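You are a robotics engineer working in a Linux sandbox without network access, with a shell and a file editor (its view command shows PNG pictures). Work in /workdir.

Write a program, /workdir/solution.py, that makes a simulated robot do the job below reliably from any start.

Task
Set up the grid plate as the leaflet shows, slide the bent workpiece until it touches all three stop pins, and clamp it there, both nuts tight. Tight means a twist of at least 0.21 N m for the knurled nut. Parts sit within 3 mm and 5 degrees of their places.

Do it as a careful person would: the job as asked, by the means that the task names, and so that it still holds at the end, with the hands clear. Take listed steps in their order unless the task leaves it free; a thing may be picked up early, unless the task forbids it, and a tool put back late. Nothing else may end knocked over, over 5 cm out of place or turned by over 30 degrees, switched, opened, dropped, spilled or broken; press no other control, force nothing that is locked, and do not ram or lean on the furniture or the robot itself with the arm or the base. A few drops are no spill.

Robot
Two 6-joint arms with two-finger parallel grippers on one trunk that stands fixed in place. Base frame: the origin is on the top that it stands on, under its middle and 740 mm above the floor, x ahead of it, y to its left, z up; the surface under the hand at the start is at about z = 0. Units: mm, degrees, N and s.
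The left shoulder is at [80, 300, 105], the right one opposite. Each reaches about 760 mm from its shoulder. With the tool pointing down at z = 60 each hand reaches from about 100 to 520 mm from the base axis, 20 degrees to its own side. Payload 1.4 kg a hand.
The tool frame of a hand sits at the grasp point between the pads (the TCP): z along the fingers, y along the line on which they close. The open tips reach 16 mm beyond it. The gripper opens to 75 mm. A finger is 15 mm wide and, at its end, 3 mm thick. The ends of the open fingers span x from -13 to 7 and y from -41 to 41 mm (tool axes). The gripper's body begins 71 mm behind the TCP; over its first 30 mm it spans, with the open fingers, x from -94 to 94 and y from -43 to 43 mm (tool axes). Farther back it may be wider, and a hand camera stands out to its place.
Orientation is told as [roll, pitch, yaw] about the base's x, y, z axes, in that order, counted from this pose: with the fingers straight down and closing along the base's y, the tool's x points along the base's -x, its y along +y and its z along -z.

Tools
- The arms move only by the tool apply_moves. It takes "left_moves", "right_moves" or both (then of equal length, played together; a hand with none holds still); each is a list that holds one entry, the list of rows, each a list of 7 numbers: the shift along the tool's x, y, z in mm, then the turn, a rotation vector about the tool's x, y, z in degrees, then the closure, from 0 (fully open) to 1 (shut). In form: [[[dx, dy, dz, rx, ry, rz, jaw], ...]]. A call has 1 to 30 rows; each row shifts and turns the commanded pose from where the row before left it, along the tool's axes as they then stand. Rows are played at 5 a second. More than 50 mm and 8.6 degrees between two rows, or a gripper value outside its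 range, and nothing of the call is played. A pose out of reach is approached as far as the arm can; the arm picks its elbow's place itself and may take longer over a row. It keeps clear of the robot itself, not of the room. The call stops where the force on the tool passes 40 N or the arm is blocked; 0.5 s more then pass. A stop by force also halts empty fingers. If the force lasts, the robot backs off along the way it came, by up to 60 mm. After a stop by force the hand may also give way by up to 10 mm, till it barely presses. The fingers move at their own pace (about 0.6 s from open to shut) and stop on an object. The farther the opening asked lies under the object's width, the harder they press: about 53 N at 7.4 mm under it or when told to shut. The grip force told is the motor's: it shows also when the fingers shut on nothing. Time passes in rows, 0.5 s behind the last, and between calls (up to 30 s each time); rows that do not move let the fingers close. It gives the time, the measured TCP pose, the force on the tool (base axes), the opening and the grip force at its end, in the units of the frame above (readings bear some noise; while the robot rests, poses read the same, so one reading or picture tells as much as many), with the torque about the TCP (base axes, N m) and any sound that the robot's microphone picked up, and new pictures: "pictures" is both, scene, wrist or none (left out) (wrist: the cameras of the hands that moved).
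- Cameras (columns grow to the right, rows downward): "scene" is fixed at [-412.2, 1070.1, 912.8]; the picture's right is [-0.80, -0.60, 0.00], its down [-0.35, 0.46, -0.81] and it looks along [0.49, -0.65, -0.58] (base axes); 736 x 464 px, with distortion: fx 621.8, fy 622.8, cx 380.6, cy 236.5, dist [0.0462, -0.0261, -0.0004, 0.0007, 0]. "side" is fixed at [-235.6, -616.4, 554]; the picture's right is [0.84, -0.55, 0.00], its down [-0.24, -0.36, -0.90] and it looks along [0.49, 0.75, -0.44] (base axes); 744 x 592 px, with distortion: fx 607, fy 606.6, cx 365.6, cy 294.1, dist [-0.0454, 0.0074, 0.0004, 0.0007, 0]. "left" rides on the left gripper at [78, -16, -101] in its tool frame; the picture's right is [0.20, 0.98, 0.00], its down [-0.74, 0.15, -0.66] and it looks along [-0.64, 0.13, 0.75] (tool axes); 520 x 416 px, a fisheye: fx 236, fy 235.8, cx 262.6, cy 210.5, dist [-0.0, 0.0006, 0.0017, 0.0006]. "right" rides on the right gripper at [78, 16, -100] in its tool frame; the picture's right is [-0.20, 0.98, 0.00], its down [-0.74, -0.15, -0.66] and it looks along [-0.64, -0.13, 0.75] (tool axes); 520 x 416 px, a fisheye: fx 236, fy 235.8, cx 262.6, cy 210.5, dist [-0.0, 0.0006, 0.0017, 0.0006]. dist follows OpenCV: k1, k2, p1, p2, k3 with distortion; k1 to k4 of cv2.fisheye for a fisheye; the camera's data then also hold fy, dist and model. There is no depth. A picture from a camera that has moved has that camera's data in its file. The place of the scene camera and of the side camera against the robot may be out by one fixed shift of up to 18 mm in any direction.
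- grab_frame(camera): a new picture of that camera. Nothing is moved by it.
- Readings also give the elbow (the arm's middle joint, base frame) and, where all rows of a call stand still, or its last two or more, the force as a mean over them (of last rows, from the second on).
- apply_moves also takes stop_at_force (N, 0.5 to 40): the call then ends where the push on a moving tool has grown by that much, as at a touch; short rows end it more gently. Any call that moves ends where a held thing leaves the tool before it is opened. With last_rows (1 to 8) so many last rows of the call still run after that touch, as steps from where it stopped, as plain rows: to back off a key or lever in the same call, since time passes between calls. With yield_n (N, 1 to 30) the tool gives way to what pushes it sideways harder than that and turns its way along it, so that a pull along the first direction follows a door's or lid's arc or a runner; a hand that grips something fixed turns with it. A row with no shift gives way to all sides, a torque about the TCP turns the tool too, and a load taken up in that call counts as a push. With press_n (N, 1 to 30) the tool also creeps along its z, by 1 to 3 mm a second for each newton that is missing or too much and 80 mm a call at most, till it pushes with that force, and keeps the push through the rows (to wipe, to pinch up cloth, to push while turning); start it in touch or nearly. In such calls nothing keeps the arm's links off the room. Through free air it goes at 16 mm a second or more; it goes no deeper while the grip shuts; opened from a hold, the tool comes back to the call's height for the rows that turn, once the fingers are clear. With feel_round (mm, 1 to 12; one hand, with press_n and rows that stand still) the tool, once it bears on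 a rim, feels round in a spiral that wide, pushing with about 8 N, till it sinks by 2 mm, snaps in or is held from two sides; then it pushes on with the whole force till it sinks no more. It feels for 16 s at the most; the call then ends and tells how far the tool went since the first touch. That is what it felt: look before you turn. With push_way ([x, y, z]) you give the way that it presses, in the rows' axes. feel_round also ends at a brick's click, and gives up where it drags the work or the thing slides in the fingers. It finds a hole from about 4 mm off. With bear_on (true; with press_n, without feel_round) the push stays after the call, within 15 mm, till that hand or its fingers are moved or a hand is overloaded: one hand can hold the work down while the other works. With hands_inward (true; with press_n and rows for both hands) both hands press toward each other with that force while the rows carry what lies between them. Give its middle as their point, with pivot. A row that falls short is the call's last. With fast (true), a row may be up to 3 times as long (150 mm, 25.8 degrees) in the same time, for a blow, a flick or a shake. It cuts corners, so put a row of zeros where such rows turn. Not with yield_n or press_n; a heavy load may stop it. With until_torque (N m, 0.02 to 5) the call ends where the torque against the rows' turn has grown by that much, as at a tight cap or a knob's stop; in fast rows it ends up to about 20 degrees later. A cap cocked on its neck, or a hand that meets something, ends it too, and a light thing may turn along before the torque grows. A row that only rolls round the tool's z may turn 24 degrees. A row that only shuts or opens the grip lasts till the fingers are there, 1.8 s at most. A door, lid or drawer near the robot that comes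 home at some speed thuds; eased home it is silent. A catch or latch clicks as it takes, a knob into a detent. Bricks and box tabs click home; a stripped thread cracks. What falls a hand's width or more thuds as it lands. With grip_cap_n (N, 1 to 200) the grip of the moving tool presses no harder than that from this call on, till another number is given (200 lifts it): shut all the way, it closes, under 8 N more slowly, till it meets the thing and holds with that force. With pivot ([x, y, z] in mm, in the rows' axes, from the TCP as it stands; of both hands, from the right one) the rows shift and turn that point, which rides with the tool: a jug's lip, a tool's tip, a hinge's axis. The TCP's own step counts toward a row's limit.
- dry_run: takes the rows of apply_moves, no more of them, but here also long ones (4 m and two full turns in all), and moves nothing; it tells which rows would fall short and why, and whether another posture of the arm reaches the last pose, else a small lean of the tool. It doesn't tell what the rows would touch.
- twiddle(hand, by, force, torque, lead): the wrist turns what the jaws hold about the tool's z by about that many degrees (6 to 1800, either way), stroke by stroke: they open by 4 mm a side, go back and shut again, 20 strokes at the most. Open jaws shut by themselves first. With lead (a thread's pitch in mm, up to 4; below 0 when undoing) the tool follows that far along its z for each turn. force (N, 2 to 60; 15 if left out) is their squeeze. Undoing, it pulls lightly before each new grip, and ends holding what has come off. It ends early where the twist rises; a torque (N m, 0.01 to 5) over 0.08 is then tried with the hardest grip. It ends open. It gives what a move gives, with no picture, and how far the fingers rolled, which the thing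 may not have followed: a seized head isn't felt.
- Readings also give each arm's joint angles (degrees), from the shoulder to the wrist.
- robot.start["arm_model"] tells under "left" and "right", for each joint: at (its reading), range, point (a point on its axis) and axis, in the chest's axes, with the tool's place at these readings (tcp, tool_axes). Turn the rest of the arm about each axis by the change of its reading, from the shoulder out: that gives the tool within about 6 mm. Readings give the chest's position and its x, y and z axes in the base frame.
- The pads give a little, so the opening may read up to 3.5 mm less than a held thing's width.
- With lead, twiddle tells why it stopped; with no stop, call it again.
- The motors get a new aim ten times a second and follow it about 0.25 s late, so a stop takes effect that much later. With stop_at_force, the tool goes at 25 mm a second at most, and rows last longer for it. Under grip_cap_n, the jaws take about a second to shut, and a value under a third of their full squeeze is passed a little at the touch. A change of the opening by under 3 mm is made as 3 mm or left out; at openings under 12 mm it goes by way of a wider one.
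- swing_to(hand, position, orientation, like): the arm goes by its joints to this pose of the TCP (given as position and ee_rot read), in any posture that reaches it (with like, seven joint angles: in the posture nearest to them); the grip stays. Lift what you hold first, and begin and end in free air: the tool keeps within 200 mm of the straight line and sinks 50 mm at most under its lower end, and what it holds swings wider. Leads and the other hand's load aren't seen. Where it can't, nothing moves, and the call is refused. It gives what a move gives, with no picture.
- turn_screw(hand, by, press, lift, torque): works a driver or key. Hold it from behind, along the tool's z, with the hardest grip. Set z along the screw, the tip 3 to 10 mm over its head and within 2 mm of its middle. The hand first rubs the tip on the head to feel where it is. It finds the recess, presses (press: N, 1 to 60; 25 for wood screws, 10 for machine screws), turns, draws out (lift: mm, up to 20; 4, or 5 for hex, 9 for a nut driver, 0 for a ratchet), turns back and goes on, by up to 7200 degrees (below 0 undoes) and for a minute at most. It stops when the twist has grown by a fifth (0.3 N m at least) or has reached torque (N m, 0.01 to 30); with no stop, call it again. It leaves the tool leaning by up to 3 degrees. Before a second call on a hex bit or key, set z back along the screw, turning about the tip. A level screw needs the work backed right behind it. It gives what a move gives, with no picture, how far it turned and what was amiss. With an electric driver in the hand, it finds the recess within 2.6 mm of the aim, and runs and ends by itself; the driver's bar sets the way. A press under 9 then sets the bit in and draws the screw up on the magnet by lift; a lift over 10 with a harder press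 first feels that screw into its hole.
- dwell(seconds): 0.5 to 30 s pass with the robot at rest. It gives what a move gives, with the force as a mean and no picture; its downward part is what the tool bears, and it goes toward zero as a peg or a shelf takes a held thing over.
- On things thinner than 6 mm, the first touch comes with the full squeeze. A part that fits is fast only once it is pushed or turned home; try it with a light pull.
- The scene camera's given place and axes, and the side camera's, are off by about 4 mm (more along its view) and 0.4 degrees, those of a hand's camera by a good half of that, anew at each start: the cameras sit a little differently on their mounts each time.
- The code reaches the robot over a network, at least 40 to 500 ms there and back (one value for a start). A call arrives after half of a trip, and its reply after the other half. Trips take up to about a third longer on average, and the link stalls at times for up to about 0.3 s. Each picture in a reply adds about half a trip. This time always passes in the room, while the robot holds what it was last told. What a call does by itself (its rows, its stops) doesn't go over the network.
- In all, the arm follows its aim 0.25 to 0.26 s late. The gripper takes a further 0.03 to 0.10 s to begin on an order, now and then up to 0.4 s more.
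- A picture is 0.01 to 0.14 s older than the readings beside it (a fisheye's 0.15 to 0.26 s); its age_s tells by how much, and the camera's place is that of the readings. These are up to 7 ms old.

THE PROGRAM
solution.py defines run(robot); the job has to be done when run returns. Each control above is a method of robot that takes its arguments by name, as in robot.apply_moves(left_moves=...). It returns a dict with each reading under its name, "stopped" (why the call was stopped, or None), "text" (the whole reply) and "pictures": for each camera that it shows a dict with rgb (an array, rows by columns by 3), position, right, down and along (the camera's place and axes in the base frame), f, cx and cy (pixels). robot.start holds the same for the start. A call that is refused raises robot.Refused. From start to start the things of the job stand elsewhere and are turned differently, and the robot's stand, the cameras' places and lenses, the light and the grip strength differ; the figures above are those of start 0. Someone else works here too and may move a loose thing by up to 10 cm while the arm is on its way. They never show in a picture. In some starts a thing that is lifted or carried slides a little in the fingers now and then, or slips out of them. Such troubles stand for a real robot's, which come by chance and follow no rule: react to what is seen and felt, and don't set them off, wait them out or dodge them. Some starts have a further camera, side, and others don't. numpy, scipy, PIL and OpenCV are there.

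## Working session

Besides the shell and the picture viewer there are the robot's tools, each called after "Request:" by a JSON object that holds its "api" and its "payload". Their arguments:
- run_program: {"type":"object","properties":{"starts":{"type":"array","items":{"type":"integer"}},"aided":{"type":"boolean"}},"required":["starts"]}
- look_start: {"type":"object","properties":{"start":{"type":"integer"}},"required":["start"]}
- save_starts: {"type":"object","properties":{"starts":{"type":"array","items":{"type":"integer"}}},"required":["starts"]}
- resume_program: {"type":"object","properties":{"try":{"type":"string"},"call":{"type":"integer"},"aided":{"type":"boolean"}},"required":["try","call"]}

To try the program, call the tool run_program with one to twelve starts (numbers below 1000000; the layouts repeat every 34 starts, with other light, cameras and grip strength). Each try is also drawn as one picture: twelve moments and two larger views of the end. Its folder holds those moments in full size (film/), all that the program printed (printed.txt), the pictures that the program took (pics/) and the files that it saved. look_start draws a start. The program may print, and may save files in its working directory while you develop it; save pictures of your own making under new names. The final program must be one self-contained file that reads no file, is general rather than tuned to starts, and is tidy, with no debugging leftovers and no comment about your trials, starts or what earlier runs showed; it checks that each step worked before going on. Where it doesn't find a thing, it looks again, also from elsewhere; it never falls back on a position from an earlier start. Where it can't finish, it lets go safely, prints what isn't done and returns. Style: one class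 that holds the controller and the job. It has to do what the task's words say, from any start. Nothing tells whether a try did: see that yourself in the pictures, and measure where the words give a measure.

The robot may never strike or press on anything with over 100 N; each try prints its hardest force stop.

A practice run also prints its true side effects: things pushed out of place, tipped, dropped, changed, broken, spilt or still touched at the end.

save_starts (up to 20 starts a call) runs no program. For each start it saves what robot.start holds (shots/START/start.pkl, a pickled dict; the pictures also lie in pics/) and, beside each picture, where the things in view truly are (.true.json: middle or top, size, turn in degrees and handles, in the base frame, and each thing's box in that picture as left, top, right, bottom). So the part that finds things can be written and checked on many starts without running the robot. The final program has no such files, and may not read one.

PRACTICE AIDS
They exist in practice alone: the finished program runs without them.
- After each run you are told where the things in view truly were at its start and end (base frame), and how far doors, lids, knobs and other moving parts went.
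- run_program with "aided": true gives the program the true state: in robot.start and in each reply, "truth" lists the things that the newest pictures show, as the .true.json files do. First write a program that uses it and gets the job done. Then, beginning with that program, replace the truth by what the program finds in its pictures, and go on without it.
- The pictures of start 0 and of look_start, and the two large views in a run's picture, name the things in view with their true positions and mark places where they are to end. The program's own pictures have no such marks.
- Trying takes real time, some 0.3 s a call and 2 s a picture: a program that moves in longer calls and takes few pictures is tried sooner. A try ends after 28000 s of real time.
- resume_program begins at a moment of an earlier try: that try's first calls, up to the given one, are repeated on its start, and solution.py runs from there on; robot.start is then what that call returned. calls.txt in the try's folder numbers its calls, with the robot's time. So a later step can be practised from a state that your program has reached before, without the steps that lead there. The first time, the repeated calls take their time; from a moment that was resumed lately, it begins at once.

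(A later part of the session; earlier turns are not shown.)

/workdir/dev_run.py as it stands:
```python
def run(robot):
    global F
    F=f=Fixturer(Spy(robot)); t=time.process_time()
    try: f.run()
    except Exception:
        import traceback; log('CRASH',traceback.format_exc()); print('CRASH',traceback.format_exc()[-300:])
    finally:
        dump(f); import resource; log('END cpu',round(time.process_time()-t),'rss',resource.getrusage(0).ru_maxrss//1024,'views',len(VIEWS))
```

```bash
cd /workdir && python build.py dev_log.py dev_run.py && cat src/a_geo.py src/b_see.py
```

```text
2213 lines
"""Sets up fixture W-22 on the grid plate and clamps the bent workpiece in it.

Units are mm and degrees. Poses are 4x4 matrices. The world frame is the base frame as the
hand cameras see it once they are calibrated on the plate's holes; the bench top is z = 0.
"""
import re

import cv2
import numpy as np
from scipy.ndimage import map_coordinates, maximum_filter
from scipy.optimize import least_squares
from scipy.spatial.transform import Rotation

X, Y, Z = np.eye(3)
DOWN = np.diag([-1.0, 1.0, -1.0])

# The arms. Joint angles are counted alike on both sides, from the pose with the tool down.
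SIDE = {"left": 1, "right": -1}
UPPER_ARM, FOREARM, WRIST_DROP = 264.0, np.array([245.0, 0, 60]), 74.0
WRIST_TO_TCP = np.array([44.0, 0, 166.3])
JOINT_LOW = np.array([-148.0, -88, -88, -178, -88, -118])
JOINT_HIGH = np.array([148.0, 118, 85, -2, 88, 118])
FRICTION = np.array([0.27, 0.43, 0.6, 0.45, 0.45, 0.48])
JOINT_SCATTER = 0.13
JOINT_PLAY = 0.2
# An arm's unknowns: joint offsets (0:6), the tool's shift at the work pose (6:9), the turn of its camera (9:12),
# the hand's length (12), the lean of its base (13:15), its joints' sag per N m (15:19), its first joint's play (19).
ERROR_MEAN = np.array([0.0] * 12 + [0, 0, -0.6, 0.03, 0.15, 0.45, 1.0, JOINT_PLAY])
ERROR_SPREAD = np.array([1, 1, 1.2, 3, 2, 2.5] + [6.0] * 3 + [0.3] * 3 + [2, 0.4, 0.6, 0.03, 0.08, 0.2, 0.3, 0.06])
WORK_POSE = np.array([0, 15, 8, -23, 0, 0.0])
SURVEY = np.array([[5, -10, 20, -25, -35, 105], [-12, -25, 32, -8, -35, 80], [42, -10, 20, -25, -35, 100],
                   [85, -25, 30, -10, -35, 100], [50, 5, 0, -5, 25, -95], [-22, -8, 10, -12, 30, -100]], float)
PARK = np.array([60.0, 0, 10, -18, 0, 0])
TRAVEL_GAP, HOVER, LIFT, JAW_ROOM, EMPTY = 18.0, 45.0, 16.0, 16.0, 0.6
# The robot guards its own body, which is modelled only roughly here: between these gaps the robot is asked.
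BODY_CLEAR, BODY_HIT = 40.0, -25.0

# The grid plate. Its frame lies on its top face at hole D3, x from column A to G, y from row 1 to 5.
PITCH, PLATE_HALF, PLATE_TOP = 40.0, np.array([148.0, 108]), 22.0
GRID = {column + str(row): np.array([PITCH * (i - 3), PITCH * (row - 3), 0])
        for i, column in enumerate("ABCDEFG") for row in range(1, 6)}
STUDS, STUD_HEIGHT, PEG_LENGTH = ("C1", "E1"), 40.5, 14.0
HOLES = np.array([at for name, at in GRID.items() if name not in STUDS])
HOLE_DEPTH_SEEN = 0.8
CORNER_MARK = np.array([[-133.5, y, 0] for y in (68, 78, 88, 94)] + [[x, 94, 0] for x in (-124, -114, -104)])

# Colours as log(red / green) and log(blue / green), with the gripper's grey at zero.
MAT_HUE = np.array([-0.33, -0.17])


class Record:
    """Named values. Two records are equal only if they are the same one."""

    def __init__(self, **values):
        vars(self).update(values)


class Unfinished(Exception):
    """A step of the job cannot be done."""


def turn(axis, angle):
    """Rotation matrices about one axis, one for each angle."""
    a = np.radians(np.asarray(angle, float))[..., None, None]
    k = np.cross(np.eye(3), axis)
    return np.eye(3) + np.sin(a) * k + (1 - np.cos(a)) * (k @ k)


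def pose(rotation=np.eye(3), position=(0, 0, 0)):
    rotation, position = np.asarray(rotation), np.asarray(position, float)
    out = np.zeros(np.broadcast_shapes(rotation.shape[:-2], position.shape[:-1]) + (4, 4))
    out[..., :3, :3], out[..., :3, 3], out[..., 3, 3] = rotation, position, 1
    return out


def nudge(change):
    """The pose of a shift and a rotation vector."""
    return pose(Rotation.from_rotvec(change[3:6], degrees=True).as_matrix(), change[:3])


def as_change(t):
    return np.concatenate([t[..., :3, 3], Rotation.from_matrix(t[..., :3, :3]).as_rotvec(degrees=True)], -1)


def steps_between(poses):
    return as_change(np.linalg.inv(poses[:-1]) @ poses[1:])


def row_lengths(steps, shift, angle):
    return np.maximum(np.linalg.norm(steps[:, :3], axis=1) / shift, np.linalg.norm(steps[:, 3:], axis=1) / angle)


def resample(rows, clock, times):
    return np.array([np.interp(times, clock, column) for column in rows.T]).T


def shifted(t, shift):
    return pose(t[..., :3, :3], t[..., :3, 3] + shift)


def place(t, points):
    """Points given in a pose's own axes, told in the outer frame."""
    return points @ np.swapaxes(t[..., :3, :3], -1, -2) + (t[..., None, :3, 3] if t.ndim > 2 else t[:3, 3])


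def unit(v):
    return v / (np.linalg.norm(v, axis=-1, keepdims=True) + 1e-12)


def chain(side, q):
    """The tool's pose, and each joint's place and axis, for joint angles q."""
    q = np.asarray(q, float)
    swing = turn(Z, q[..., 0])
    upper, fore, hand = (swing @ turn(Y, q[..., 1:n].sum(-1)) for n in (2, 3, 4))
    tool = hand @ turn(X, q[..., 4]) @ turn(Z, q[..., 5]) @ DOWN
    base = np.array([60.0, 300 * side, 105]) + 0 * q[..., :3]
    shoulder = base + 20 * swing[..., 0]
    elbow = shoulder + UPPER_ARM * upper[..., 2]
    knuckle = elbow + fore @ FOREARM
    wrist = knuckle - WRIST_DROP * hand[..., 2]
    joints = np.stack([base, shoulder, elbow, knuckle, wrist, wrist], -2)
    axes = np.stack([swing[..., 2], swing[..., 1], swing[..., 1], swing[..., 1], hand[..., 0], -tool[..., 2]], -2)
    return pose(tool, wrist + tool @ WRIST_TO_TCP), joints, axes


def joints_for(side, t):
    """Joint angles, elbow up, for tool poses; NaN where the arm is too short."""
    wrist = t[..., :3, 3] - t[..., :3, :3] @ WRIST_TO_TCP - [60, 300 * side, 105]
    swing = np.degrees(np.arctan2(wrist[..., 1], wrist[..., 0]))
    m = turn(Z, -swing) @ t[..., :3, :3] @ DOWN
    pitch = np.arctan2(m[..., 0, 2], m[..., 2, 2])
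    out = np.hypot(wrist[..., 0], wrist[..., 1]) - 20 + WRIST_DROP * np.sin(pitch)
    up = wrist[..., 2] + WRIST_DROP * np.cos(pitch)
    span, fore = np.hypot(out, up), np.linalg.norm(FOREARM)
    with np.errstate(invalid="ignore"):
        bend = np.arccos((span ** 2 - UPPER_ARM ** 2 - fore ** 2) / (2 * UPPER_ARM * fore))
    lean = np.arctan2(out, up) - np.arctan2(fore * np.sin(bend), UPPER_ARM + fore * np.cos(bend))
    elbow = bend - np.arctan2(FOREARM[0], FOREARM[2])
    rest = [lean, elbow, pitch - lean - elbow, -np.arcsin(np.clip(m[..., 1, 2], -1, 1)),
            np.arctan2(m[..., 1, 0], m[..., 1, 1])]
    return np.stack([swing, *np.degrees(rest)], -1)


def read_pose(reply, name):
    angles = Rotation.from_euler("xyz", reply[name + "_ee_rot"], degrees=True)
    return pose(angles.as_matrix() @ DOWN, reply[name + "_position"])


def camera_pose(picture):
    axes = np.array([picture["right"], picture["down"], picture["along"]]).T
    return pose(Rotation.from_matrix(axes).as_matrix(), picture["position"])


def joint_errors(errors, q, slack):
    """How far the links truly stand from the motors' readings."""
    tool, joints, axes = chain(1, q)
    masses = [(1.4, joints[..., 1:3, :].mean(-2)), (1.0, joints[..., 2:4, :].mean(-2)), (0.5, joints[..., 4, :]),
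              (0.9, tool[..., :3, 3] + tool[..., :3, :3] @ [-35, 0, -90])]
    out = errors[:6] - errors[19] * np.multiply.outer(slack, np.eye(6)[0])
    for joint in range(1, 5):
        moment = sum(9.81e-3 * mass * (at - joints[..., joint, :]) for mass, at in masses[joint - 1:])
        out = out + np.multiply.outer(errors[14 + joint] * (np.cross(Z, moment) * axes[..., joint, :]).sum(-1), np.eye(6)[joint])
    return out


def base_error(side, errors):
    """The move of a whole arm that goes with its joint offsets."""
    work = chain(side, np.array([WORK_POSE, WORK_POSE + errors[:6]]))[0][:, :3, 3]
    return pose(position=work[0]) @ nudge([*errors[6:9], *errors[13:15], 0]) @ pose(position=-work[1])


def heading(v):
    return np.degrees(np.arctan2(v[..., 1], v[..., 0]))


def longest_run(marks):
    """The indices of the longest stretch of true values in a ring."""
    runs = [np.cumprod(np.roll(marks, -first)).sum() for first in range(len(marks))]
    return (np.argmax(runs) + np.arange(max(runs))) % len(marks)


def mirrored(side, q):
    return q * [side, 1, 1, 1, side, side]


def effort(change):
    """About how many seconds a change of joint angles takes."""
    return np.abs(change * [1.3, 1.3, 1.3, 1, 1, 1]).max(-1) / 30


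def rows_along(arm, aims):
    """The robot's argument for a move of an arm along joint angles."""
    return {arm.name + "_moves": [[[*step, arm.jaw] for step in steps_between(chain(arm.side, aims)[0]).tolist()]]}


def raised_over(q):
    """Joint angles with the hand drawn in and high, in the direction of others."""
    return np.array([q[0], -28, 16, -8, q[4] / 2, q[5]])


def project(view, points, camera=None):
    """Pixels of points in a fisheye picture."""
    fx, fy, cx, cy, *k = view.lens
    camera = view.camera if camera is None else camera
    local = (points - camera[:3, 3]) @ camera[:3, :3]
    radius = np.hypot(local[..., 0], local[..., 1]) + 1e-9
    angle = np.arctan2(radius, local[..., 2])
    scale = angle * np.polyval([*k[::-1], 1], np.minimum(angle, 1.3) ** 2) / radius
    return local[..., :2] * scale[..., None] * [fx, fy] + [cx, cy]


def rays(view, pixels):
    fx, fy, cx, cy, *k = view.lens
    flat = (np.asarray(pixels, float) - [cx, cy]) / [fx, fy]
    angle = seen = np.linalg.norm(flat, axis=-1, keepdims=True)
    for _ in range(3):
        angle = seen / np.polyval([*k[::-1], 1], angle ** 2)
    return np.concatenate([unit(flat) * np.sin(angle), np.cos(angle)], -1) @ view.camera[:3, :3].T


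def cast(view, ways, height):
    """Where lines of sight meet a level plane."""
    return view.camera[:3, 3] + ways * (height - view.camera[2, 3]) / np.minimum(ways[..., 2:], -0.02 * np.abs(ways).max())


def sample(image, pixels):
    pixels = np.asarray(pixels, np.float32)
    grid = pixels.reshape(-1, pixels.shape[-2], 2)
    values = cv2.remap(image, grid, None, cv2.INTER_LINEAR)
    return values.reshape(pixels.shape[:-1] + image.shape[2:])


def box(low, high):
    return np.array([[x, y, z] for x in (low[0], high[0]) for y in (low[1], high[1]) for z in (low[2], high[2])], float)


def finger_slice(depth):
    """A finger's front, back and thickness at a distance from its tip."""
    return 6.15, -3.5 - 0.85 * depth + 0.002 * depth ** 2, 3.05 + 0.11 * depth + 0.0035 * depth ** 2


def hand_pieces(width):
    """Convex pieces, by their corners in the tool's frame, that cover what the camera sees of its hand."""
    finger = np.array([[x, width / 2 + y, 16 - depth] for depth in (0, 20, 45, 69)
                       for front, back, thick in [finger_slice(depth)]
                       for x, y in ((front, 0), (front, thick), (back, 0), (back, 3))])
    half = max(50, width / 2 + 38)
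    return [finger, finger * [1, -1, 1], box((-60, -half, -95), (5, half, -66)), box((-73, -30, -170), (-15, 30, -90))]


def cover(view, pieces, grow=0):
    """The mask of the pixels that convex pieces cover."""
    mask = np.zeros(view.rgb.shape[:2], np.uint8)
    for corners in pieces:
        ring = corners[cv2.convexHull(project(view, corners).astype(np.float32), returnPoints=False)[:, 0]]
        edge = np.linspace(ring, np.roll(ring, -1, 0), 6, endpoint=False, axis=1).reshape(-1, 3)
        cv2.fillPoly(mask, [np.round(project(view, edge)).astype(np.int32)], 1)
    return cv2.dilate(mask, np.ones((2 * grow + 1,) * 2, np.uint8)) > 0


def masked(view, hidden):
    return Record(**{**vars(view), "free": view.free & ~hidden})


def peak_offset(before, peak, after):
    return np.clip(0.5 * (before - after) / np.minimum(before - 2 * peak + after, -1e-9), -1, 1)


def hole_map(view, camera, half, step=1.0):
    """How much each spot of the plane z = 0 looks like a hole, and whether it is in sight."""
    xs, ys = (np.arange(-h, h + step / 2, step) for h in half)
    pixels = project(view, np.stack(np.broadcast_arrays(xs, ys[:, None], 0.0), -1), camera)
    span = np.arange(-int(10 / step), int(10 / step) + 1) * step
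    radius = np.hypot(span, span[:, None])
    face, bore = (radius > 6.8) & (radius < 9.5), (radius > 2.5) & (radius < 5.6)
    score = cv2.filter2D(sample(view.light, pixels), -1, (face / face.sum() - bore / bore.sum()).astype(np.float32))
    bare = sample((view.free & view.grey).astype(np.float32), pixels)
    return score * (cv2.filter2D(bare, -1, (face / face.sum()).astype(np.float32)) > 0.9)


def resect(view, camera, points, pixels, trust):
    """The camera pose that puts points on their pixels, and each point's miss. With trust it keeps its heading."""
    pivot = pose(position=points.mean(0))

    def moved(x):
        return pivot @ nudge(x) @ np.linalg.inv(pivot) @ camera

    def misses(x):
        return np.concatenate([(project(view, points, moved(x)) - pixels).ravel(), x * np.repeat([0.004, trust], 3)])

    fit = least_squares(misses, np.zeros(6), loss="soft_l1", f_scale=0.4)
    return moved(fit.x), np.linalg.norm(fit.fun[:-6].reshape(-1, 2), axis=1), fit.jac, pivot


def track_holes(view, camera, holes, reaches, trust=0.004):
    """Refines a camera pose in the plate's frame on the holes that are found within each reach in turn."""
    half = np.abs(holes[:, :2]).max(0) + 30
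    for reach in reaches:
        score, points, found = hole_map(view, camera, half), [], []
        for hole in holes:
            x, y = (hole[:2] + half).astype(int)
            patch = score[y - reach:y + reach + 1, x - reach:x + reach + 1]
            j, i = np.unravel_index(patch.argmax(), patch.shape)
            if patch[j, i] > 0.16 and 0 < min(i, j) and max(i, j) < 2 * reach and patch[j - 1:j + 2, i - 1:i + 2].min() > 0:
                points.append(hole)
                found.append(hole + [i - reach + peak_offset(*patch[j, i - 1:i + 2]),
                                     j - reach + peak_offset(*patch[j - 1:j + 2, i]), 0])
        if len(points) < 5:
            return None
        points, pixels = np.array(points), project(view, np.array(found), camera)
        camera, miss, _, _ = resect(view, camera, points, pixels, trust)
        good = miss < max(0.8, 2.5 * np.median(miss))
        camera, miss, jacobian, pivot = resect(view, camera, points[good], pixels[good], trust)
    return Record(camera=camera, holes=points[good], pixels=pixels[good], miss=np.sqrt(np.mean(miss ** 2)),
                  jacobian=jacobian, pivot=pivot)


def find_holes(view, camera, trust):
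    """The fit of the plate's holes from a camera pose that is near to the truth, or a little farther off. Or None."""
    fixes = [track_holes(view, camera, HOLES, reaches, trust) for reaches in ((6, 3), (14, 5, 3))]
    return max((fix for fix in fixes if fix and fix.miss < 0.65), key=lambda fix: len(fix.holes), default=None)


def lock_lattice(view):
    """The camera's pose against some hole of the plate, from a picture and a rough pose alone."""
    middle = cast(view, view.camera[:3, 2], PLATE_TOP)
    half, step = (390, 390), 1.5
    camera = shifted(view.camera, -middle)
    score = hole_map(view, camera, half, step)
    spots = np.argwhere((score > 0.2) & (score == cv2.dilate(score, np.ones((15, 15)))))[:, ::-1] * step - half
    gaps = spots[:, None] - spots
    next_to = np.abs(np.linalg.norm(gaps, axis=-1) - PITCH) < 5.5
    ways = (np.exp(4j * np.arctan2(gaps[..., 1], gaps[..., 0])) * next_to).sum(1)
    merit = np.abs(ways) + 0.2 * next_to @ np.abs(ways)
    lattice = PITCH * np.array([[x, y, 0] for x in range(-6, 7) for y in range(-6, 7)])
    for seed in np.argsort(-merit)[:2]:
        if np.abs(ways[seed]) < 2.5:
            break
        frame = pose(turn(Z, np.degrees(np.angle(ways[seed] + next_to[seed] @ ways)) / 4), [*spots[seed], 0])
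        fix = Record(camera=np.linalg.inv(frame) @ camera)
        for radius, reaches in ((60, (10,)), (100, (8,)), (170, (7,)), (280, (6, 3))):
            fix = fix and track_holes(view, fix.camera, lattice[np.linalg.norm(lattice, axis=1) < radius], reaches)
        if fix and len(fix.holes) >= 9 and fix.miss < 0.6:
            return fix
    return None


def name_holes(view, fix):
    """Scores for each way in which the plate could lie on a lattice, with the camera's pose in its frame."""
    rim = np.array([[x, y, 0] for x in np.linspace(-1, 1, 13) for y in np.linspace(-1, 1, 9) if max(abs(x), abs(y)) == 1])
    green = np.where(view.free, view.mat * 2.0 - 1, 0).astype(np.float32)
    mark = np.where(view.free, (view.hue[..., 0] > 0.3) * 2.0 - 1, 0).astype(np.float32)
    out = []
    for quarter in range(4):
        for at in GRID.values():
            frame = pose(turn(Z, 90 * quarter), fix.holes[len(fix.holes) // 2]) @ pose(position=-at)
            camera = np.linalg.inv(frame) @ fix.camera
            strays = (np.abs(place(np.linalg.inv(frame), fix.holes)[:, :2]) > PLATE_HALF).any(1).sum()
            outside = sample(green, project(view, rim * [*PLATE_HALF + 14, 0], camera))
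            inside = sample(green, project(view, rim * [*PLATE_HALF - 12, 0], camera))
            marked = sample(mark, project(view, CORNER_MARK, camera)).sum()
            score = np.maximum(outside, 0).sum() - 2 * np.maximum(inside, 0).sum() - 4 * strays + 2 * marked
            out.append((score, camera))
    return out


def solid(at, half, radius=0.0):
    """An upright prism in its own frame: a box, with its upright edges grown by a radius, so also a cylinder."""
    return Record(at=at, half=np.asarray(half, float), radius=radius)


def gap(shape, points):
    """The signed distance of points from a solid, or from a patch of the bench map with its height."""
    if hasattr(shape, "distances"):
        flat, z = on_map(shape.distances, points), points[..., 2] - shape.height
        return np.hypot(np.maximum(flat, 0), np.maximum(z, 0)) + np.minimum(np.maximum(flat, z), 0)
    local = np.abs((points - shape.at[..., None, :3, 3]) @ shape.at[..., :3, :3]) - shape.half
    x, y, z = np.moveaxis(local, -1, 0)
    flat = np.hypot(np.maximum(x, 0), np.maximum(y, 0)) + np.minimum(np.maximum(x, y), 0) - shape.radius
    return np.hypot(np.maximum(flat, 0), np.maximum(z, 0)) + np.minimum(np.maximum(flat, z), 0)


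def shade_of(view, shapes, within=np.inf):
    """The mask of the pixels that look at solids within a distance."""
    height, width = view.rgb.shape[:2]
    ways = rays(view, np.stack(np.meshgrid(np.arange(2, width, 4), np.arange(2, height, 4)), -1))
    hit = np.zeros(ways.shape[:2], bool)
    for shape in shapes:
        eye, half = (view.camera[:3, 3] - shape.at[:3, 3]) @ shape.at[:3, :3], shape.half + shape.radius * (X + Y)
        ends = np.array([-half - eye, half - eye])[:, None, None] / (ways @ shape.at[:3, :3] + 1e-9)
        enter, leave = ends.min(0).max(-1), ends.max(0).min(-1)
        hit |= (enter > 0) & (enter < np.minimum(leave, within))
    return cv2.resize(hit.view(np.uint8), (width, height), interpolation=cv2.INTER_NEAREST) > 0


def hand_balls(width, narrowest):
    """Balls (x, y, z, radius) in the tool's frame that stand for the hand in collision checks, between two openings."""
    balls, half = [], max(50, width / 2 + 38)
    for depth in (0, 7, 14, 22, 31, 42, 55, 68):
        front, back, thick = finger_slice(depth)
        count = int((front - back) / 11) + 2
        for x, out in zip(np.linspace(front, back, count), np.linspace(thick, max(3, thick / 2), count)):
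            across = [*np.arange(narrowest, width - 3, 22) / 2, width / 2, width / 2 + out]
            balls += [(x, sign * y, 16 - depth, 0.05 * depth) for sign in (1, -1) for y in across]
    balls += [(x, y, -62 - (x + 85) / 7, 9) for x in np.linspace(-85, -4, 6) for y in np.linspace(-41, 41, 6)]
    balls += [(x, y, -78, 15) for x in (-66, -44, -22) for y in (15 - half, half - 15)]
    balls += [(x, y, -104, 13) for x in (30, 56, 81) for y in (-24, 0, 24)]
    balls += [(-44, 0, z, 36) for z in (-110, -140, -170)]
    return np.array(balls)


def link_balls(side, q):
    """The middles and radii of balls that stand for the upper arm, the forearm, the wrist and the wrist's motor."""
    _, joints, axes = chain(side, q)
    _, shoulder, elbow, knuckle, wrist, _ = np.moveaxis(joints, -2, 0)
    middles = [shoulder + (elbow - shoulder) * share for share in (0.5, 0.75)]
    middles += [elbow + (knuckle - elbow) * share for share in (0, 0.25, 0.5, 0.75, 1)]
    middles += [wrist + (knuckle - wrist) * 0.1 + axes[..., 4, :] * out for out in (0, 48, 72)]
    return np.stack(middles, -2), np.array([48, 48, 55, 55, 52, 48, 44, 45, 42, 42])


def arm_solids(side, q):
    """An arm's foot, shoulder, upper arm, forearm, wrist and hand."""
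    tool, joints, _ = chain(side, q)
    swing = turn(Z, q[..., 0])
    upper, fore, wrist = (swing @ turn(Y, q[..., 1:n].sum(-1)) for n in (2, 3, 4))
    return [solid(at, half, radius) for at, half, radius in (
        (pose(position=joints[..., 0, :] * [1, 1, 0]), (0, 0, 70), 37),
        (pose(swing, joints[..., 1, :]) @ pose(position=(-10, 0, 0)), (30, 26, 42), 16),
        (pose(upper, joints[..., 1:3, :].mean(-2)), (32, 42, 160), 0),
        (pose(fore, joints[..., 2, :]) @ pose(position=(125, 0, 50)), (155, 48, 45), 0),
        (pose(wrist, joints[..., 4, :]) @ pose(position=(26, 0, 0)), (76, 36, 60), 0),
        (tool @ pose(position=(0, 0, -95)), (95, 70, 42), 0),
        (tool @ pose(position=(-20, 0, -20)), (30, 55, 38), 0))]


MAST = [solid(pose(), 58 * Z, 52), solid(pose(), 110 * Z, 37), solid(pose(turn(Y, -22), (-90, 0, 320)), 260 * Z, 32)]
BODY = {side: MAST + arm_solids(-side, mirrored(-side, PARK)) for side in (1, -1)}
FEET = [solid(pose(position=(60, 300 * side, 0)), (38, 102, 3)) for side in (1, -1)]
HAND_EXTREMES = np.array([(x, 0, z, 1) for x, z in ((6.15, 16), (-3.5, 16), (-91, -55), (94, -98), (81, -117))]).T
```

```bash
cd /workdir && cat src/b_tparts.py src/b_umap.py src/b_vjob.py
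```

```text
def lathe(*profile, sides=24):
    """The corners of a turned piece from its (radius, height) pairs."""
    circle = turn(Z, np.arange(sides) * 360 / sides)[:, :, 0]
    return np.vstack([circle * radius + height * Z for radius, height in profile])


def ramp(value, low, high):
    return np.clip((value - low) / (high - low), 0, 1)


def tint(view, colour):
    """How well each pixel of a picture shows a colour, from 0 to 1."""
    if colour not in view.tints:
        red, blue = view.hue[..., 0], view.hue[..., 1]
        plain = ramp(np.hypot(red - MAT_HUE[0], blue - MAT_HUE[1]), 0.12, 0.24) * ramp(np.hypot(red, blue), 0.34, 0.24)
        shade = cv2.GaussianBlur(view.light, (0, 0), 0.7) - view.mat_light
        dark = ramp(shade, -0.55, -0.9) * ramp(np.hypot(red, blue) + 0.3 * np.minimum(shade + 1, 0), 0.5, 0.35)
        view.tints[colour] = {
            "blue": lambda: ramp(blue - red, 0.4, 0.7) * ramp(blue, 0.05, 0.25),
            "brass": lambda: ramp(blue, -0.32, -0.55) * ramp(red + 0.2 * blue, 0.35, 0.2),
            "orange": lambda: ramp(red + 0.2 * blue, 0.25, 0.5),
            "black": lambda: np.maximum(plain * ramp(shade, 0.5, 0.2), dark),
            "steel": lambda: plain,
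            "white": lambda: plain * ramp(shade, 0.3, 0.7),
            "mat": lambda: cv2.erode((view.mat & (shade > -1.3)).view(np.uint8), np.ones((2, 2))),
            "any": lambda: ramp(np.hypot(red - MAT_HUE[0], blue - MAT_HUE[1]), 0.12, 0.24),
        }[colour]().astype(np.float32)
    return view.tints[colour]


def grasp_table(closing, headings, anchors, depths, contact):
    """Tool poses in a part's frame that close on its contact points, and their costs."""
    rotations = (turn(closing, np.arange(-180, 180, 7.5))[:, None] @ turn(Z, headings) @ DOWN).reshape(-1, 3, 3)
    tools = np.concatenate([pose(rotations, anchor - rotations @ [1 - depth / 4, 0, 16 - depth])
                            for anchor in np.array(anchors, float) for depth in depths])
    x, _, z = np.moveaxis(place(np.linalg.inv(tools), np.array(contact, float)), -1, 0)
    front, back, _ = finger_slice(16 - z)
    held = (z < 15) & (z > -14) & (x < front - 1) & (x > back + 1)
    length = np.sqrt(12 * sum(np.ma.array(v, mask=~held).var(1).filled(0) for v in (x, z)))
    bite = np.max(np.where(held, 16 - z, 0), 1)
    good = length > 5
    return tools[good], 8 / length[good] + 8 / bite[good]


def part_kind(name, pieces, bores, width, grasps, stances, closing=None):
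    """A kind of part: its convex pieces with their colours, its bores (x, y, top, radius), how it is gripped,
    and how it can lie on the bench (turn, cost of leaving it so). Turned parts have no closing way of their own."""
    corners, solids, balls = np.vstack([points for _, points in pieces]), [], []
    for _, points in pieces:
        low, high = points.min(0), points.max(0)
        half, radius = (high - low) / 2, 0.0
        if closing is None:
            half, radius = half * Z, half[0]
        solids.append(solid(pose(position=(low + high) / 2), half, radius))
        rim = [np.linspace(a, b, int((b - a) / 18) + 2) for a, b in zip(low, high)]
        balls += [(x, y, z, 1) for x in rim[0] for y in rim[1] for z in rim[2]]
    stances = [(pose(rotation, -(corners @ rotation.T)[:, 2].min() * Z), cost) for rotation, cost in stances]
    return Record(name=name, pieces=pieces, bores=bores, width=width, grasps=grasps[0], grasp_costs=grasps[1],
                  stances=stances, closing=closing, corners=corners, solids=solids, balls=np.array(balls),
                  hand=hand_balls(width + JAW_ROOM, width), colour=pieces[0][0], size=np.linalg.norm(np.ptp(corners, axis=0)),
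                  anchor=grasps[0][:, :3, 3].mean(0), middle=(pieces[0][1].min(0) + pieces[0][1].max(0)) / 2,
                  spins=pose(turn(Z, np.arange(0, 360, 15 if closing is None else 360))))


def round_grasps(low, high, heights):
    return grasp_table(Y, [0], np.outer(heights, Z), (4, 6, 9, 12), np.outer(np.arange(low, high + 0.1), Z))


UPRIGHT, FLIPPED, LYING = turn(Y, [0, 180, 90])
PEG = lathe((3.8, 0), (4.8, 1), (4.8, PEG_LENGTH))
STRAP_SIDE = ((-12.8, 0), (-12.8, 9.85), (24, 9.85), (45.4, 4.1), (45.4, 0))
PAD = part_kind("pad", [("blue", lathe((12.8, 14), (12.8, 28.1), (11.9, 29))), ("any", PEG)], [], 26,
                round_grasps(14, 28, (19, 21.5, 24)), [(UPRIGHT, 4), (FLIPPED, 0), (LYING, 1)])
PIN = part_kind("pin", [("brass", lathe((7.85, 14), (7.85, 54.4), (6.3, 56))), ("brass", PEG)], [], 16,
                round_grasps(14, 54, (20, 29, 38, 47)), [(UPRIGHT, 12), (LYING, 3)])
SLEEVE = part_kind("sleeve", [("black", lathe((8.7, 0), (9.45, 0.7), (9.45, 16.3), (8.7, 17)))], [(0, 0, 17, 4.8)], 18.7,
                   round_grasps(1, 16, (7, 10)), [(UPRIGHT, 0), (LYING, 6)])
NUT = part_kind("nut", [("black", lathe((14.7, 5), (14.7, 17))), ("black", lathe((8, 0), (8, 5)))], [(0, 0, 17, 4.2)], 29.5,
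                round_grasps(5, 17, (11,)), [(UPRIGHT, 0), (FLIPPED, 0), (LYING, 3)])
STRAP = part_kind("strap", [("orange", np.array([[x, y, z] for x in (-10.75, 10.75) for y, z in STRAP_SIDE]))], [(0, 0, 9.85, 4.65)], 22,
                  grasp_table(X, [90, -90], [(0, 3, 5)], (2, 3, 4.5, 7),
                              [(0, y, z) for y in range(-12, 23, 2) for z in range(1, 10, 2)]),
                  [(UPRIGHT, 0), (FLIPPED, 0), (turn(X, 90), 6)], X)
WORKPIECE = part_kind("workpiece", [("steel", box((-70, -45, 0), (70, 45, 2))), ("steel", box((-70, 43, 0), (70, 45, 34)))],
                      [(-50, 12, 2, 4.5), (50, 12, 2, 4.5)], 2,
                      grasp_table(Y, [0, 180], [(0, 44, 22)], (6, 11), [(x, 44, z) for x in range(-24, 25, 3) for z in range(4, 35, 3)]),
                      [(UPRIGHT, 0)], Y)


PINCHES = (turn(Z, np.arange(0, 360, 10))[:, None, None] @ turn(X, np.arange(-24, 25, 12))[:, None]
           @ turn(Y, np.arange(-62, 41, 6)) @ DOWN).reshape(-1, 3, 3)
KINDS = (WORKPIECE, PAD, PIN, STRAP, NUT, SLEEVE)


def new_part(kind, at, score):
    """A part: its pose, how well it was recognised, its failed grasps, its pose in a hand, that hand's pose
    as it took it, and its entry in the fixture."""
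    return Record(kind=kind, at=at, score=score, tries=0, grip=None, source=None, home=None)


def alike(kind):
    return [other for other in KINDS if other.colour == kind.colour]


def twist(kind, a, b):
    """The angle between two poses of a part, as far as it can be told."""
    if kind.closing is not None:
        return np.linalg.norm(as_change(np.linalg.inv(a) @ b)[3:])
    along = a[:3, 2] @ b[:3, 2]
    return np.degrees(np.arccos(np.clip(abs(along) if kind is SLEEVE else along, -1, 1)))


def distinct(guesses, angle, count):
    """The first few guesses that differ in kind or by more than an angle."""
    out = []
    for guess in guesses:
        if len(out) == count or guess.score < 0.05:
            break
        if all(guess.kind is not other.kind or twist(guess.kind, guess.at, other.at) > angle for other in out):
            out.append(guess)
    return out


def leans(part):
    return max(part.at[2, :3] @ stance[2, :3] for stance, _ in part.kind.stances) < 0.99 and (
        part.kind.closing is not None or 0.14 < abs(part.at[2, 2]) < 0.99)


def resting_spread(part, spread, height=2):
    """How far a part that rests on something may be from its pose: shifts and turns."""
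    even = part.kind.closing is None and abs(part.at[2, 2]) > 0.9
    return [spread, spread, height, 0.7, 0.7, 1 if even else 2 * spread]


def grounded(view, part, at):
    """A pose of a part, moved along the line of sight till it is as low as the part stands."""
    sight = place(at, part.kind.middle) - view.camera[:3, 3]
    rise = place(part.at, part.kind.corners)[:, 2].min() - place(at, part.kind.corners)[:, 2].min()
    return shifted(at, sight * rise / sight[2])


def way_up(view, nut, at):
    """A standing nut's true pose. Its outline is the same either way up, but a collar on top lifts its dark bore."""
    def brightness(at):
        upright = at[2, 2] > 0
        return sample(view.light, project(view, place(at, lathe((2.2, 17 * upright))))).mean() - 0.2 * upright

    return min((at, grounded(view, nut, at @ pose(FLIPPED, 22 * Z))), key=brightness)


def part_pieces(part):
    return [place(part.at, corners) for _, corners in part.kind.pieces]


def middle(part):
    return place(part.at, part.kind.middle)


def part_solids(part):
    return [solid(part.at @ shape.at, shape.half, shape.radius) for shape in part.kind.solids]


def load_balls(part):
    return np.c_[place(part.grip, part.kind.balls[:, :3]), part.kind.balls[:, 3]]


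def hover(tools):
    """Where the open fingers come from on their way to a grasp."""
    return shifted(tools, HOVER * unit(Z - tools[..., :3, 2]))


def passages(stop, tools):
    """The poses that the tool passes on its ways to a stop and from it."""
    return np.array([hover(tools), (tools + hover(tools)) / 2, tools, shifted(tools, stop.rise * Z)])


def likeness(tools, earlier, stop):
    """For each earlier tool pose near a stop, the distances of some tool poses from it and their alignment, up to 3."""
    for tool in earlier:
        if np.linalg.norm((tool - stop.at)[:3, 3]) < 130:
            yield np.linalg.norm((tools - tool)[:, :3, 3], axis=1), np.einsum("nij,ij->n", tools[:, :3, :3], tool[:3, :3])


def squared(kind, grip):
    """A part's pose in the hand once the shut fingers have squared and centred it."""
    way, anchor = grip[1, :3], place(np.linalg.inv(grip), 6 * Z)
    if kind.closing is None:
        want, anchor = unit(way * [1, 1, 0]), anchor * Z
    else:
        want, anchor = kind.closing * np.sign(way @ kind.closing), anchor + (kind.anchor - anchor) * kind.closing
    rotation = grip[:3, :3] @ Rotation.from_rotvec(np.cross(want, way)).as_matrix()
    return pose(rotation, place(grip, anchor) * [1, 0, 1] - rotation @ anchor)


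def outline(view, kind, at):
    """Points on a thing's outline and on the rims of its bores, their normals in the picture, and the colour inside."""
    rings, out = [], []
    for colour, corners in kind.pieces:
        corners = place(at, corners)
        ring = corners[cv2.convexHull(project(view, corners).astype(np.float32), returnPoints=False)[:, 0]]
        rings.append((colour, ring))
    facing = at[:3, 2] @ unit(view.camera[:3, 3] - at[:3, 3])
    for x, y, top, radius in kind.bores if abs(facing) > 0.35 else ():
        rings.append((None, place(at, lathe((radius, top * (facing > 0))) + [x, y, 0])))
    traced = []
    for colour, ring in rings:
        ring = np.vstack([ring, ring[:1]])
        length = np.r_[0, np.cumsum(np.linalg.norm(np.diff(project(view, ring), axis=0), axis=1) + 1e-6)]
        stops = np.linspace(0, length[-1], int(np.clip(length[-1] / 2, 12, 110)), endpoint=False)
        points, ahead = (resample(ring, length, (stops + extra) % length[-1]) for extra in (0, 0.3))
        pixels = project(view, points)
        normals = unit(project(view, ahead) - pixels)[:, ::-1] * [1, -1]
        traced.append((colour, points, pixels, normals * np.sign(((pixels - pixels.mean(0)) * normals).sum())))
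    for colour, points, pixels, normals in traced:
        keep = np.all([sample(view.free.view(np.uint8), pixels + normals * d) > 0 for d in (-1.5, 2.5)], 0)
        for _, _, around, _ in traced[not colour:len(kind.pieces)]:
            if around is not pixels:
                polygon = around.astype(np.float32)
                keep &= np.array([cv2.pointPolygonTest(polygon, p, True) < -0.3 for p in (pixels + normals).tolist()])
        if keep.any():
            out.append((colour, points[keep], pixels[keep], normals[keep]))
    return out


def find_edges(view, colour, pixels, normals, reach):
    """How far along each normal the nearest fitting edge lies, and how sure that is."""
    along = np.arange(-reach - 2, reach + 2.1, 0.5)
    line = pixels[:, None] + normals[:, None] * along[:, None]
    side = normals[:, None, ::-1] * [0.8, -0.8]
    colours = np.sqrt(sum(sample(view.rgb.astype(np.float32), line + k * side) for k in (-1, 0, 1)) / 3)
    steps = np.array([values[:, 6:-2] - values[:, 2:-6] for values in (colours, colours ** 3.6)])
    if colour == "brass":
        own = unit((colours ** 3.6 * sample(tint(view, colour), line)[..., None] ** 4).sum((0, 1)))
        steps[1] -= (steps[1] @ own)[..., None] * own
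    strength, sharp = np.sqrt(steps.mean(-1) ** 2 + 9 * steps.var(-1))
    score = strength / (strength + 1.0)
    if colour:
        match = sample(tint(view, colour), line)
        inside, outside = match[:, :-8], match[:, 8:]
        score = score * (0.15 + inside) * (1.2 - outside * (colour != "steel" or reach > 2.5))
    best = np.clip((score * (1 - 0.35 * (along[4:-4] / reach) ** 2)).argmax(1), 1, score.shape[1] - 2)
    sure = np.minimum(score[np.arange(len(best)), best] / 0.4, 1)
    for values in (strength, sharp, sharp, sharp):
        around = np.take_along_axis(values, best[:, None] + [-1, 0, 1], 1)
        best = np.clip(best + around.argmax(1) - 1, 1, score.shape[1] - 2)
    around = np.take_along_axis(sharp, best[:, None] + [-1, 0, 1], 1)
    return along[best + 4] + 0.5 * peak_offset(*around.T), sure * (around.argmax(1) == 1)


REACHES = (22, 14, 9, 6, 4, 3, 2, 2)


def fit_outline(views, kind, at, frame, spread, reaches):
    """Moves a thing, by shifts and turns in a frame's axes that are likely within a spread, till its outline fits."""
    x, spread, local = np.zeros(7), np.r_[spread, 0.35], np.linalg.inv(frame) @ at
    quality, error = 0.0, spread
    for reach in reaches:
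        now, rows, misses, weights = frame @ nudge(x), [], [], []
        for view in views:
            for colour, points, pixels, normals in outline(view, kind, now @ local):
                offset, sure = find_edges(view, colour, pixels, normals, reach)
                moves = np.concatenate([np.broadcast_to(frame[:3, :3].T[:, None], (3, len(points), 3)),
                                        np.radians(np.cross(frame[:3, :3].T[:, None], points - now[:3, 3]))])
                slopes = ((project(view, points + 0.1 * moves) - pixels) * normals).sum(-1).T / 0.1
                rows.append(np.c_[slopes, np.full(len(points), 1.0 if colour else -1.0)])
                misses.append(offset - rows[-1][:, 6] * x[6])
                weights.append(sure)
        if not rows:
            break
        rows, misses, weights, step = np.vstack(rows), np.concatenate(misses), np.concatenate(weights), np.zeros(7)
        for scale in (reach, reach / 2, max(reach / 4, 0.5), max(reach / 4, 0.5)):
            trust = weights / (1 + ((misses - rows @ step) / scale) ** 2) / 0.8 ** 2
            normal = rows.T @ (rows * trust[:, None]) + np.diag(spread ** -2.0)
            step = np.linalg.solve(normal, rows.T @ (trust * misses) - x / spread ** 2)
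        x = x + step
        quality = np.sum(np.sqrt(weights) * (np.abs(misses - rows @ step) < 1.0)) / max(len(misses), 20)
        error = np.sqrt(np.diag(np.linalg.inv(normal)))
    return Record(at=frame @ nudge(x) @ local, quality=quality, change=x, error=error)



def cheapest_chain(table, stop_costs, grasp_costs, holder):
    """The cost and the (stop, arm, grasp) steps of the best way to stop 0, from stop 1 or from an arm's last grasp.
    The table holds the cost of each stop for each arm and grasp."""
    to_go, rounds = np.where(np.arange(len(table)), np.inf, 0.0), []
    for _ in range(4):
        leaving = table + to_go[:, None, None]
        taking = (table + leaving.min(0) + grasp_costs).reshape(len(table), -1)
        rounds.append((leaving, taking))
        to_go = np.r_[0, (taking.min(1) + stop_costs)[1:]]
    if holder is None:
        total, hold = taking[1].min(), divmod(taking[1].argmin(), table.shape[2])
        steps = [(1, *hold)]
    else:
        steps, hold = [], (holder, table.shape[2] - 1)
        total = leaving[:, hold[0], hold[1]].min()
    if not np.isfinite(total):
        return total, []
    for k in range(3, -1, -1):
        stop = rounds[k][0][:, hold[0], hold[1]].argmin()
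        steps.append((stop, *hold))
        if stop == 0:
            return total, steps
        hold = divmod(rounds[k - 1][1][stop].argmin(), table.shape[2])
        steps.append((stop, *hold))


CELL, MAP_LOW, MAP_HIGH = 4.0, np.array([-160.0, -900]), np.array([880.0, 900])
CELLS = np.stack(np.broadcast_arrays(np.arange(MAP_LOW[0], MAP_HIGH[0], CELL),
                                     np.arange(MAP_LOW[1], MAP_HIGH[1], CELL)[:, None], 0.0), -1)
LEVELS, SOME_MAT = (5, 24), 0.04
LEAFLET_HALF, LEAFLET_LEAN, RACK_HALF = 210.0, 32.0, np.array([84.0, 60, 23])
CLUTTER_HEIGHT, BIN_HEIGHT, BEHIND = 62.0, 130.0, -90.0


def disc(radius):
    return cv2.getStructuringElement(cv2.MORPH_ELLIPSE, (2 * round(radius / CELL) + 1,) * 2)


def cells_near(point, reach):
    low, high = (np.maximum((point[:2] + way - MAP_LOW) / CELL, 0).astype(int) for way in (-reach, reach))
    return CELLS[low[1]:high[1], low[0]:high[0]]


def grown(mask, radius):
    return cv2.dilate(mask.view(np.uint8), disc(radius)) > 0


def opened(mask, radius):
    return grown(~grown(~mask, radius), radius)


def islands(mask):
    """The connected patches of a map, each with its middle and its length."""
    count, labels = cv2.connectedComponents(mask.view(np.uint8))
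    for island in (labels == k for k in range(1, count)):
        yield island, CELLS[island].mean(0), max(cv2.minAreaRect(CELLS[island][:, :2].astype(np.float32))[1])


def footprint(shapes, margin):
    """The cells of the bench map that lie within a margin of some solids."""
    mask = np.zeros(CELLS.shape[:2], bool)
    for shape in shapes:
        near = np.abs(CELLS[..., :2] - shape.at[:2, 3]).max(-1) < np.linalg.norm(shape.half) + shape.radius + margin
        mask[near] |= np.minimum(gap(shape, CELLS[near] + Z), gap(shape, CELLS[near] + 20 * Z)) < margin
    return mask


def on_map(layer, points):
    cell = np.clip((points[..., :2] - MAP_LOW) / CELL, 0, np.array(layer.shape[::-1]) - 1)
    return map_coordinates(layer, [cell[..., 1], cell[..., 0]], order=1)


def overhead(views, cells, colours):
    """For each colour, how much the pictures show it at each cell. Near pictures count most."""
    total, weight = np.zeros((len(colours), *cells.shape[:2]), np.float32), 1e-3
    for view in views:
        pixels, sight = project(view, cells), cells - view.camera[:3, 3]
        distance = np.linalg.norm(sight, axis=-1)
        seen = (sample(view.free.view(np.uint8), pixels) > 0) * (sight[..., 2] < -0.33 * distance) * (300 / distance) ** 2
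        total += seen * np.array([sample(tint(view, colour), pixels) for colour in colours])
        weight = weight + seen
    return dict(zip(colours, total / weight))


def best_fit(terms, spots, headings):
    """The level pose, of those at spots with headings, at which patterns of points meet the highest values on maps."""
    poses = pose(turn(Z, headings), spots[:, None]).reshape(-1, 4, 4)
    scores = sum(on_map(layer.astype(np.float32), place(poses, points)).mean(1) for layer, points in terms) / len(terms)
    return poses[scores.argmax()], scores.max()


def dots(xs, ys):
    return np.array([[x, y, 0.0] for x in xs for y in ys])


def find_leaflet(clear, white):
    """The leaflet on its stand: a white face that leans back from a straight foot with free bench before and beside it."""
    soft = cv2.GaussianBlur(clear.astype(np.float32), (0, 0), 6)
    behind = cv2.blur(white * ~clear, (25, 25)) > 0.1
    edge = ~clear & grown(clear, 4) & behind & (np.abs(soft - 0.5) < 0.15)
    if not edge.any():
        return []
    back = heading(-np.stack(np.gradient(soft)[::-1], -1)[edge])
    along = np.linspace(-200, 200, 21)
    terms = [(clear, dots((-3, -7), along)), (~clear, dots((2, 6), along)), (white, dots((20, 60, 100), along[::2])),
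             (clear, dots((10, 25), (-222, -216, 216, 222)))]
    foot, score = best_fit(terms, CELLS[edge], back[:, None] + np.arange(-4, 5))
    face = solid(foot @ pose(turn(Y, LEAFLET_LEAN)) @ pose(position=(56, 0, 160)), (60, LEAFLET_HALF + 6, 165))
    return [face] if score > 0.7 else []


def find_rack(black):
    """The low black block beside the plate, from a map at the height of its top."""
    heart = ~grown(black < 0.4, 44) & (cv2.blur(black, (70, 70)) < 0.6)
    if not heart.any():
        return []
    rim = np.array([[x, y, 0] for x in np.linspace(-1, 1, 9) for y in np.linspace(-1, 1, 7) if max(abs(x), abs(y)) == 1])
    terms = [(layer, rim * (RACK_HALF + side * step)) for layer, side in ((black, -1), (1 - black, 1)) for step in (2, 8)]
    at, score = best_fit(terms, CELLS[heart][:3000], np.arange(0, 180, 3)[None])
    return [solid(at, RACK_HALF)] if score > 0.68 else []


def patch(mask, height):
    """Cells of the bench map that things of at most some height stand on."""
    outside, inside = (cv2.distanceTransform(m.view(np.uint8), cv2.DIST_L2, 5) for m in (~mask, mask))
    return Record(distances=CELL * np.minimum(outside - inside - 1, 500), height=height)


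def silhouettes(view, kind, at, centre, step, half):
    """A part's silhouette on a level grid round a centre: that of its own colour, and that of its other pieces."""
    masks, eye = np.zeros((2, 2 * half + 1, 2 * half + 1), np.float32), view.camera[:3, 3]
    pieces = [(colour, place(at, corners) - eye) for colour, corners in kind.pieces]
    for colour, ways in sorted(pieces, key=lambda piece: -np.linalg.norm(piece[1].mean(0))):
        ring = cv2.convexHull((8 * ((cast(view, ways, centre[2]) - centre)[:, :2] / step + half)).astype(np.int32))
        for mask, own in zip(masks, (True, False)):
            cv2.fillConvexPoly(mask, ring, float((colour == kind.colour) == own), cv2.LINE_4, 3)
    return masks


def match(views, kind, centre, trials, slack=8):
    """Shifts each trial pose over the bench to where its silhouette covers the part's colour best. Gives scores up to 1."""
    step, half = max(kind.size / 36, 1.0), 28
    span = step * np.arange(-half - slack, half + slack + 1)
    grid = centre + np.stack(np.broadcast_arrays(span, span[:, None], 0.0), -1)
    gain, shown = 0, 0.15
    for view in views:
        pixels = project(view, grid)
        seen = sample(view.free.astype(np.float32), pixels)
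        layers = np.array([seen * sample(tint(view, colour), pixels) for colour in (kind.colour, "any")] + [seen])
        windows = np.lib.stride_tricks.sliding_window_view(layers, (3, 2 * half + 1, 2 * half + 1))[0]
        own, rest = np.stack([silhouettes(view, kind, at, centre, step, half) for at in trials], 1)
        ring, area = maximum_filter(own, (1, 9, 9)) - own, (own + rest).sum((1, 2)) + 1
        patterns = np.stack([2 * own - ring, 1.5 * rest, -own - 0.5 * rest], 1).reshape(len(trials), -1) / area[:, None]
        fit = (patterns @ windows.reshape(-1, patterns.shape[1]).T).reshape(len(trials), *windows.shape[:2])
        gain = gain + (fit + maximum_filter(fit, (1, 3, 3))) / 2
        shown = shown + (seen[slack:-slack, slack:-slack] * (own + rest)).sum((1, 2)) / area
    rows, columns = np.unravel_index(gain.reshape(len(trials), -1).argmax(1), gain.shape[1:])
    shifts = step * np.c_[columns - slack, rows - slack, 0 * rows]
    return gain.max((1, 2)) / np.maximum(shown, 0.8), shifted(np.array(trials), shifts)


# The leaflet: each part, the hole that it goes to, and its place from there in the plate's frame.
FIXTURE = [Record(kind=kind, hole=hole, at=pose(position=GRID[hole] + offset)) for kind, holes, offset in (
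    (PAD, ("C3", "E3", "D2"), (0, 0, -PEG_LENGTH)), (PIN, ("B3", "C4", "E4"), (0, 0, -PEG_LENGTH)),
    (WORKPIECE, ("D3",), (-2, -13, 15)), (SLEEVE, STUDS, (0, 0, 0)), (STRAP, STUDS, (0, 0, 17)),
    (NUT, STUDS, (0, 0, 27))) for hole in holes]
OFF_THE_PINS, TOUCH, DECK_TOP = np.array([8.0, -9, 0]), 0.5, PLATE_TOP + 17
THREAD_PITCH, THREAD_LENGTH = 1.25, 7.5
# The last joint is a spring: trailing its aim by TIGHT_LAG it twists with about 0.6 N m, by LEAST_LAG with 0.4 N m.
TIGHT_LAG, LEAST_LAG = 4.6, 3.2
```

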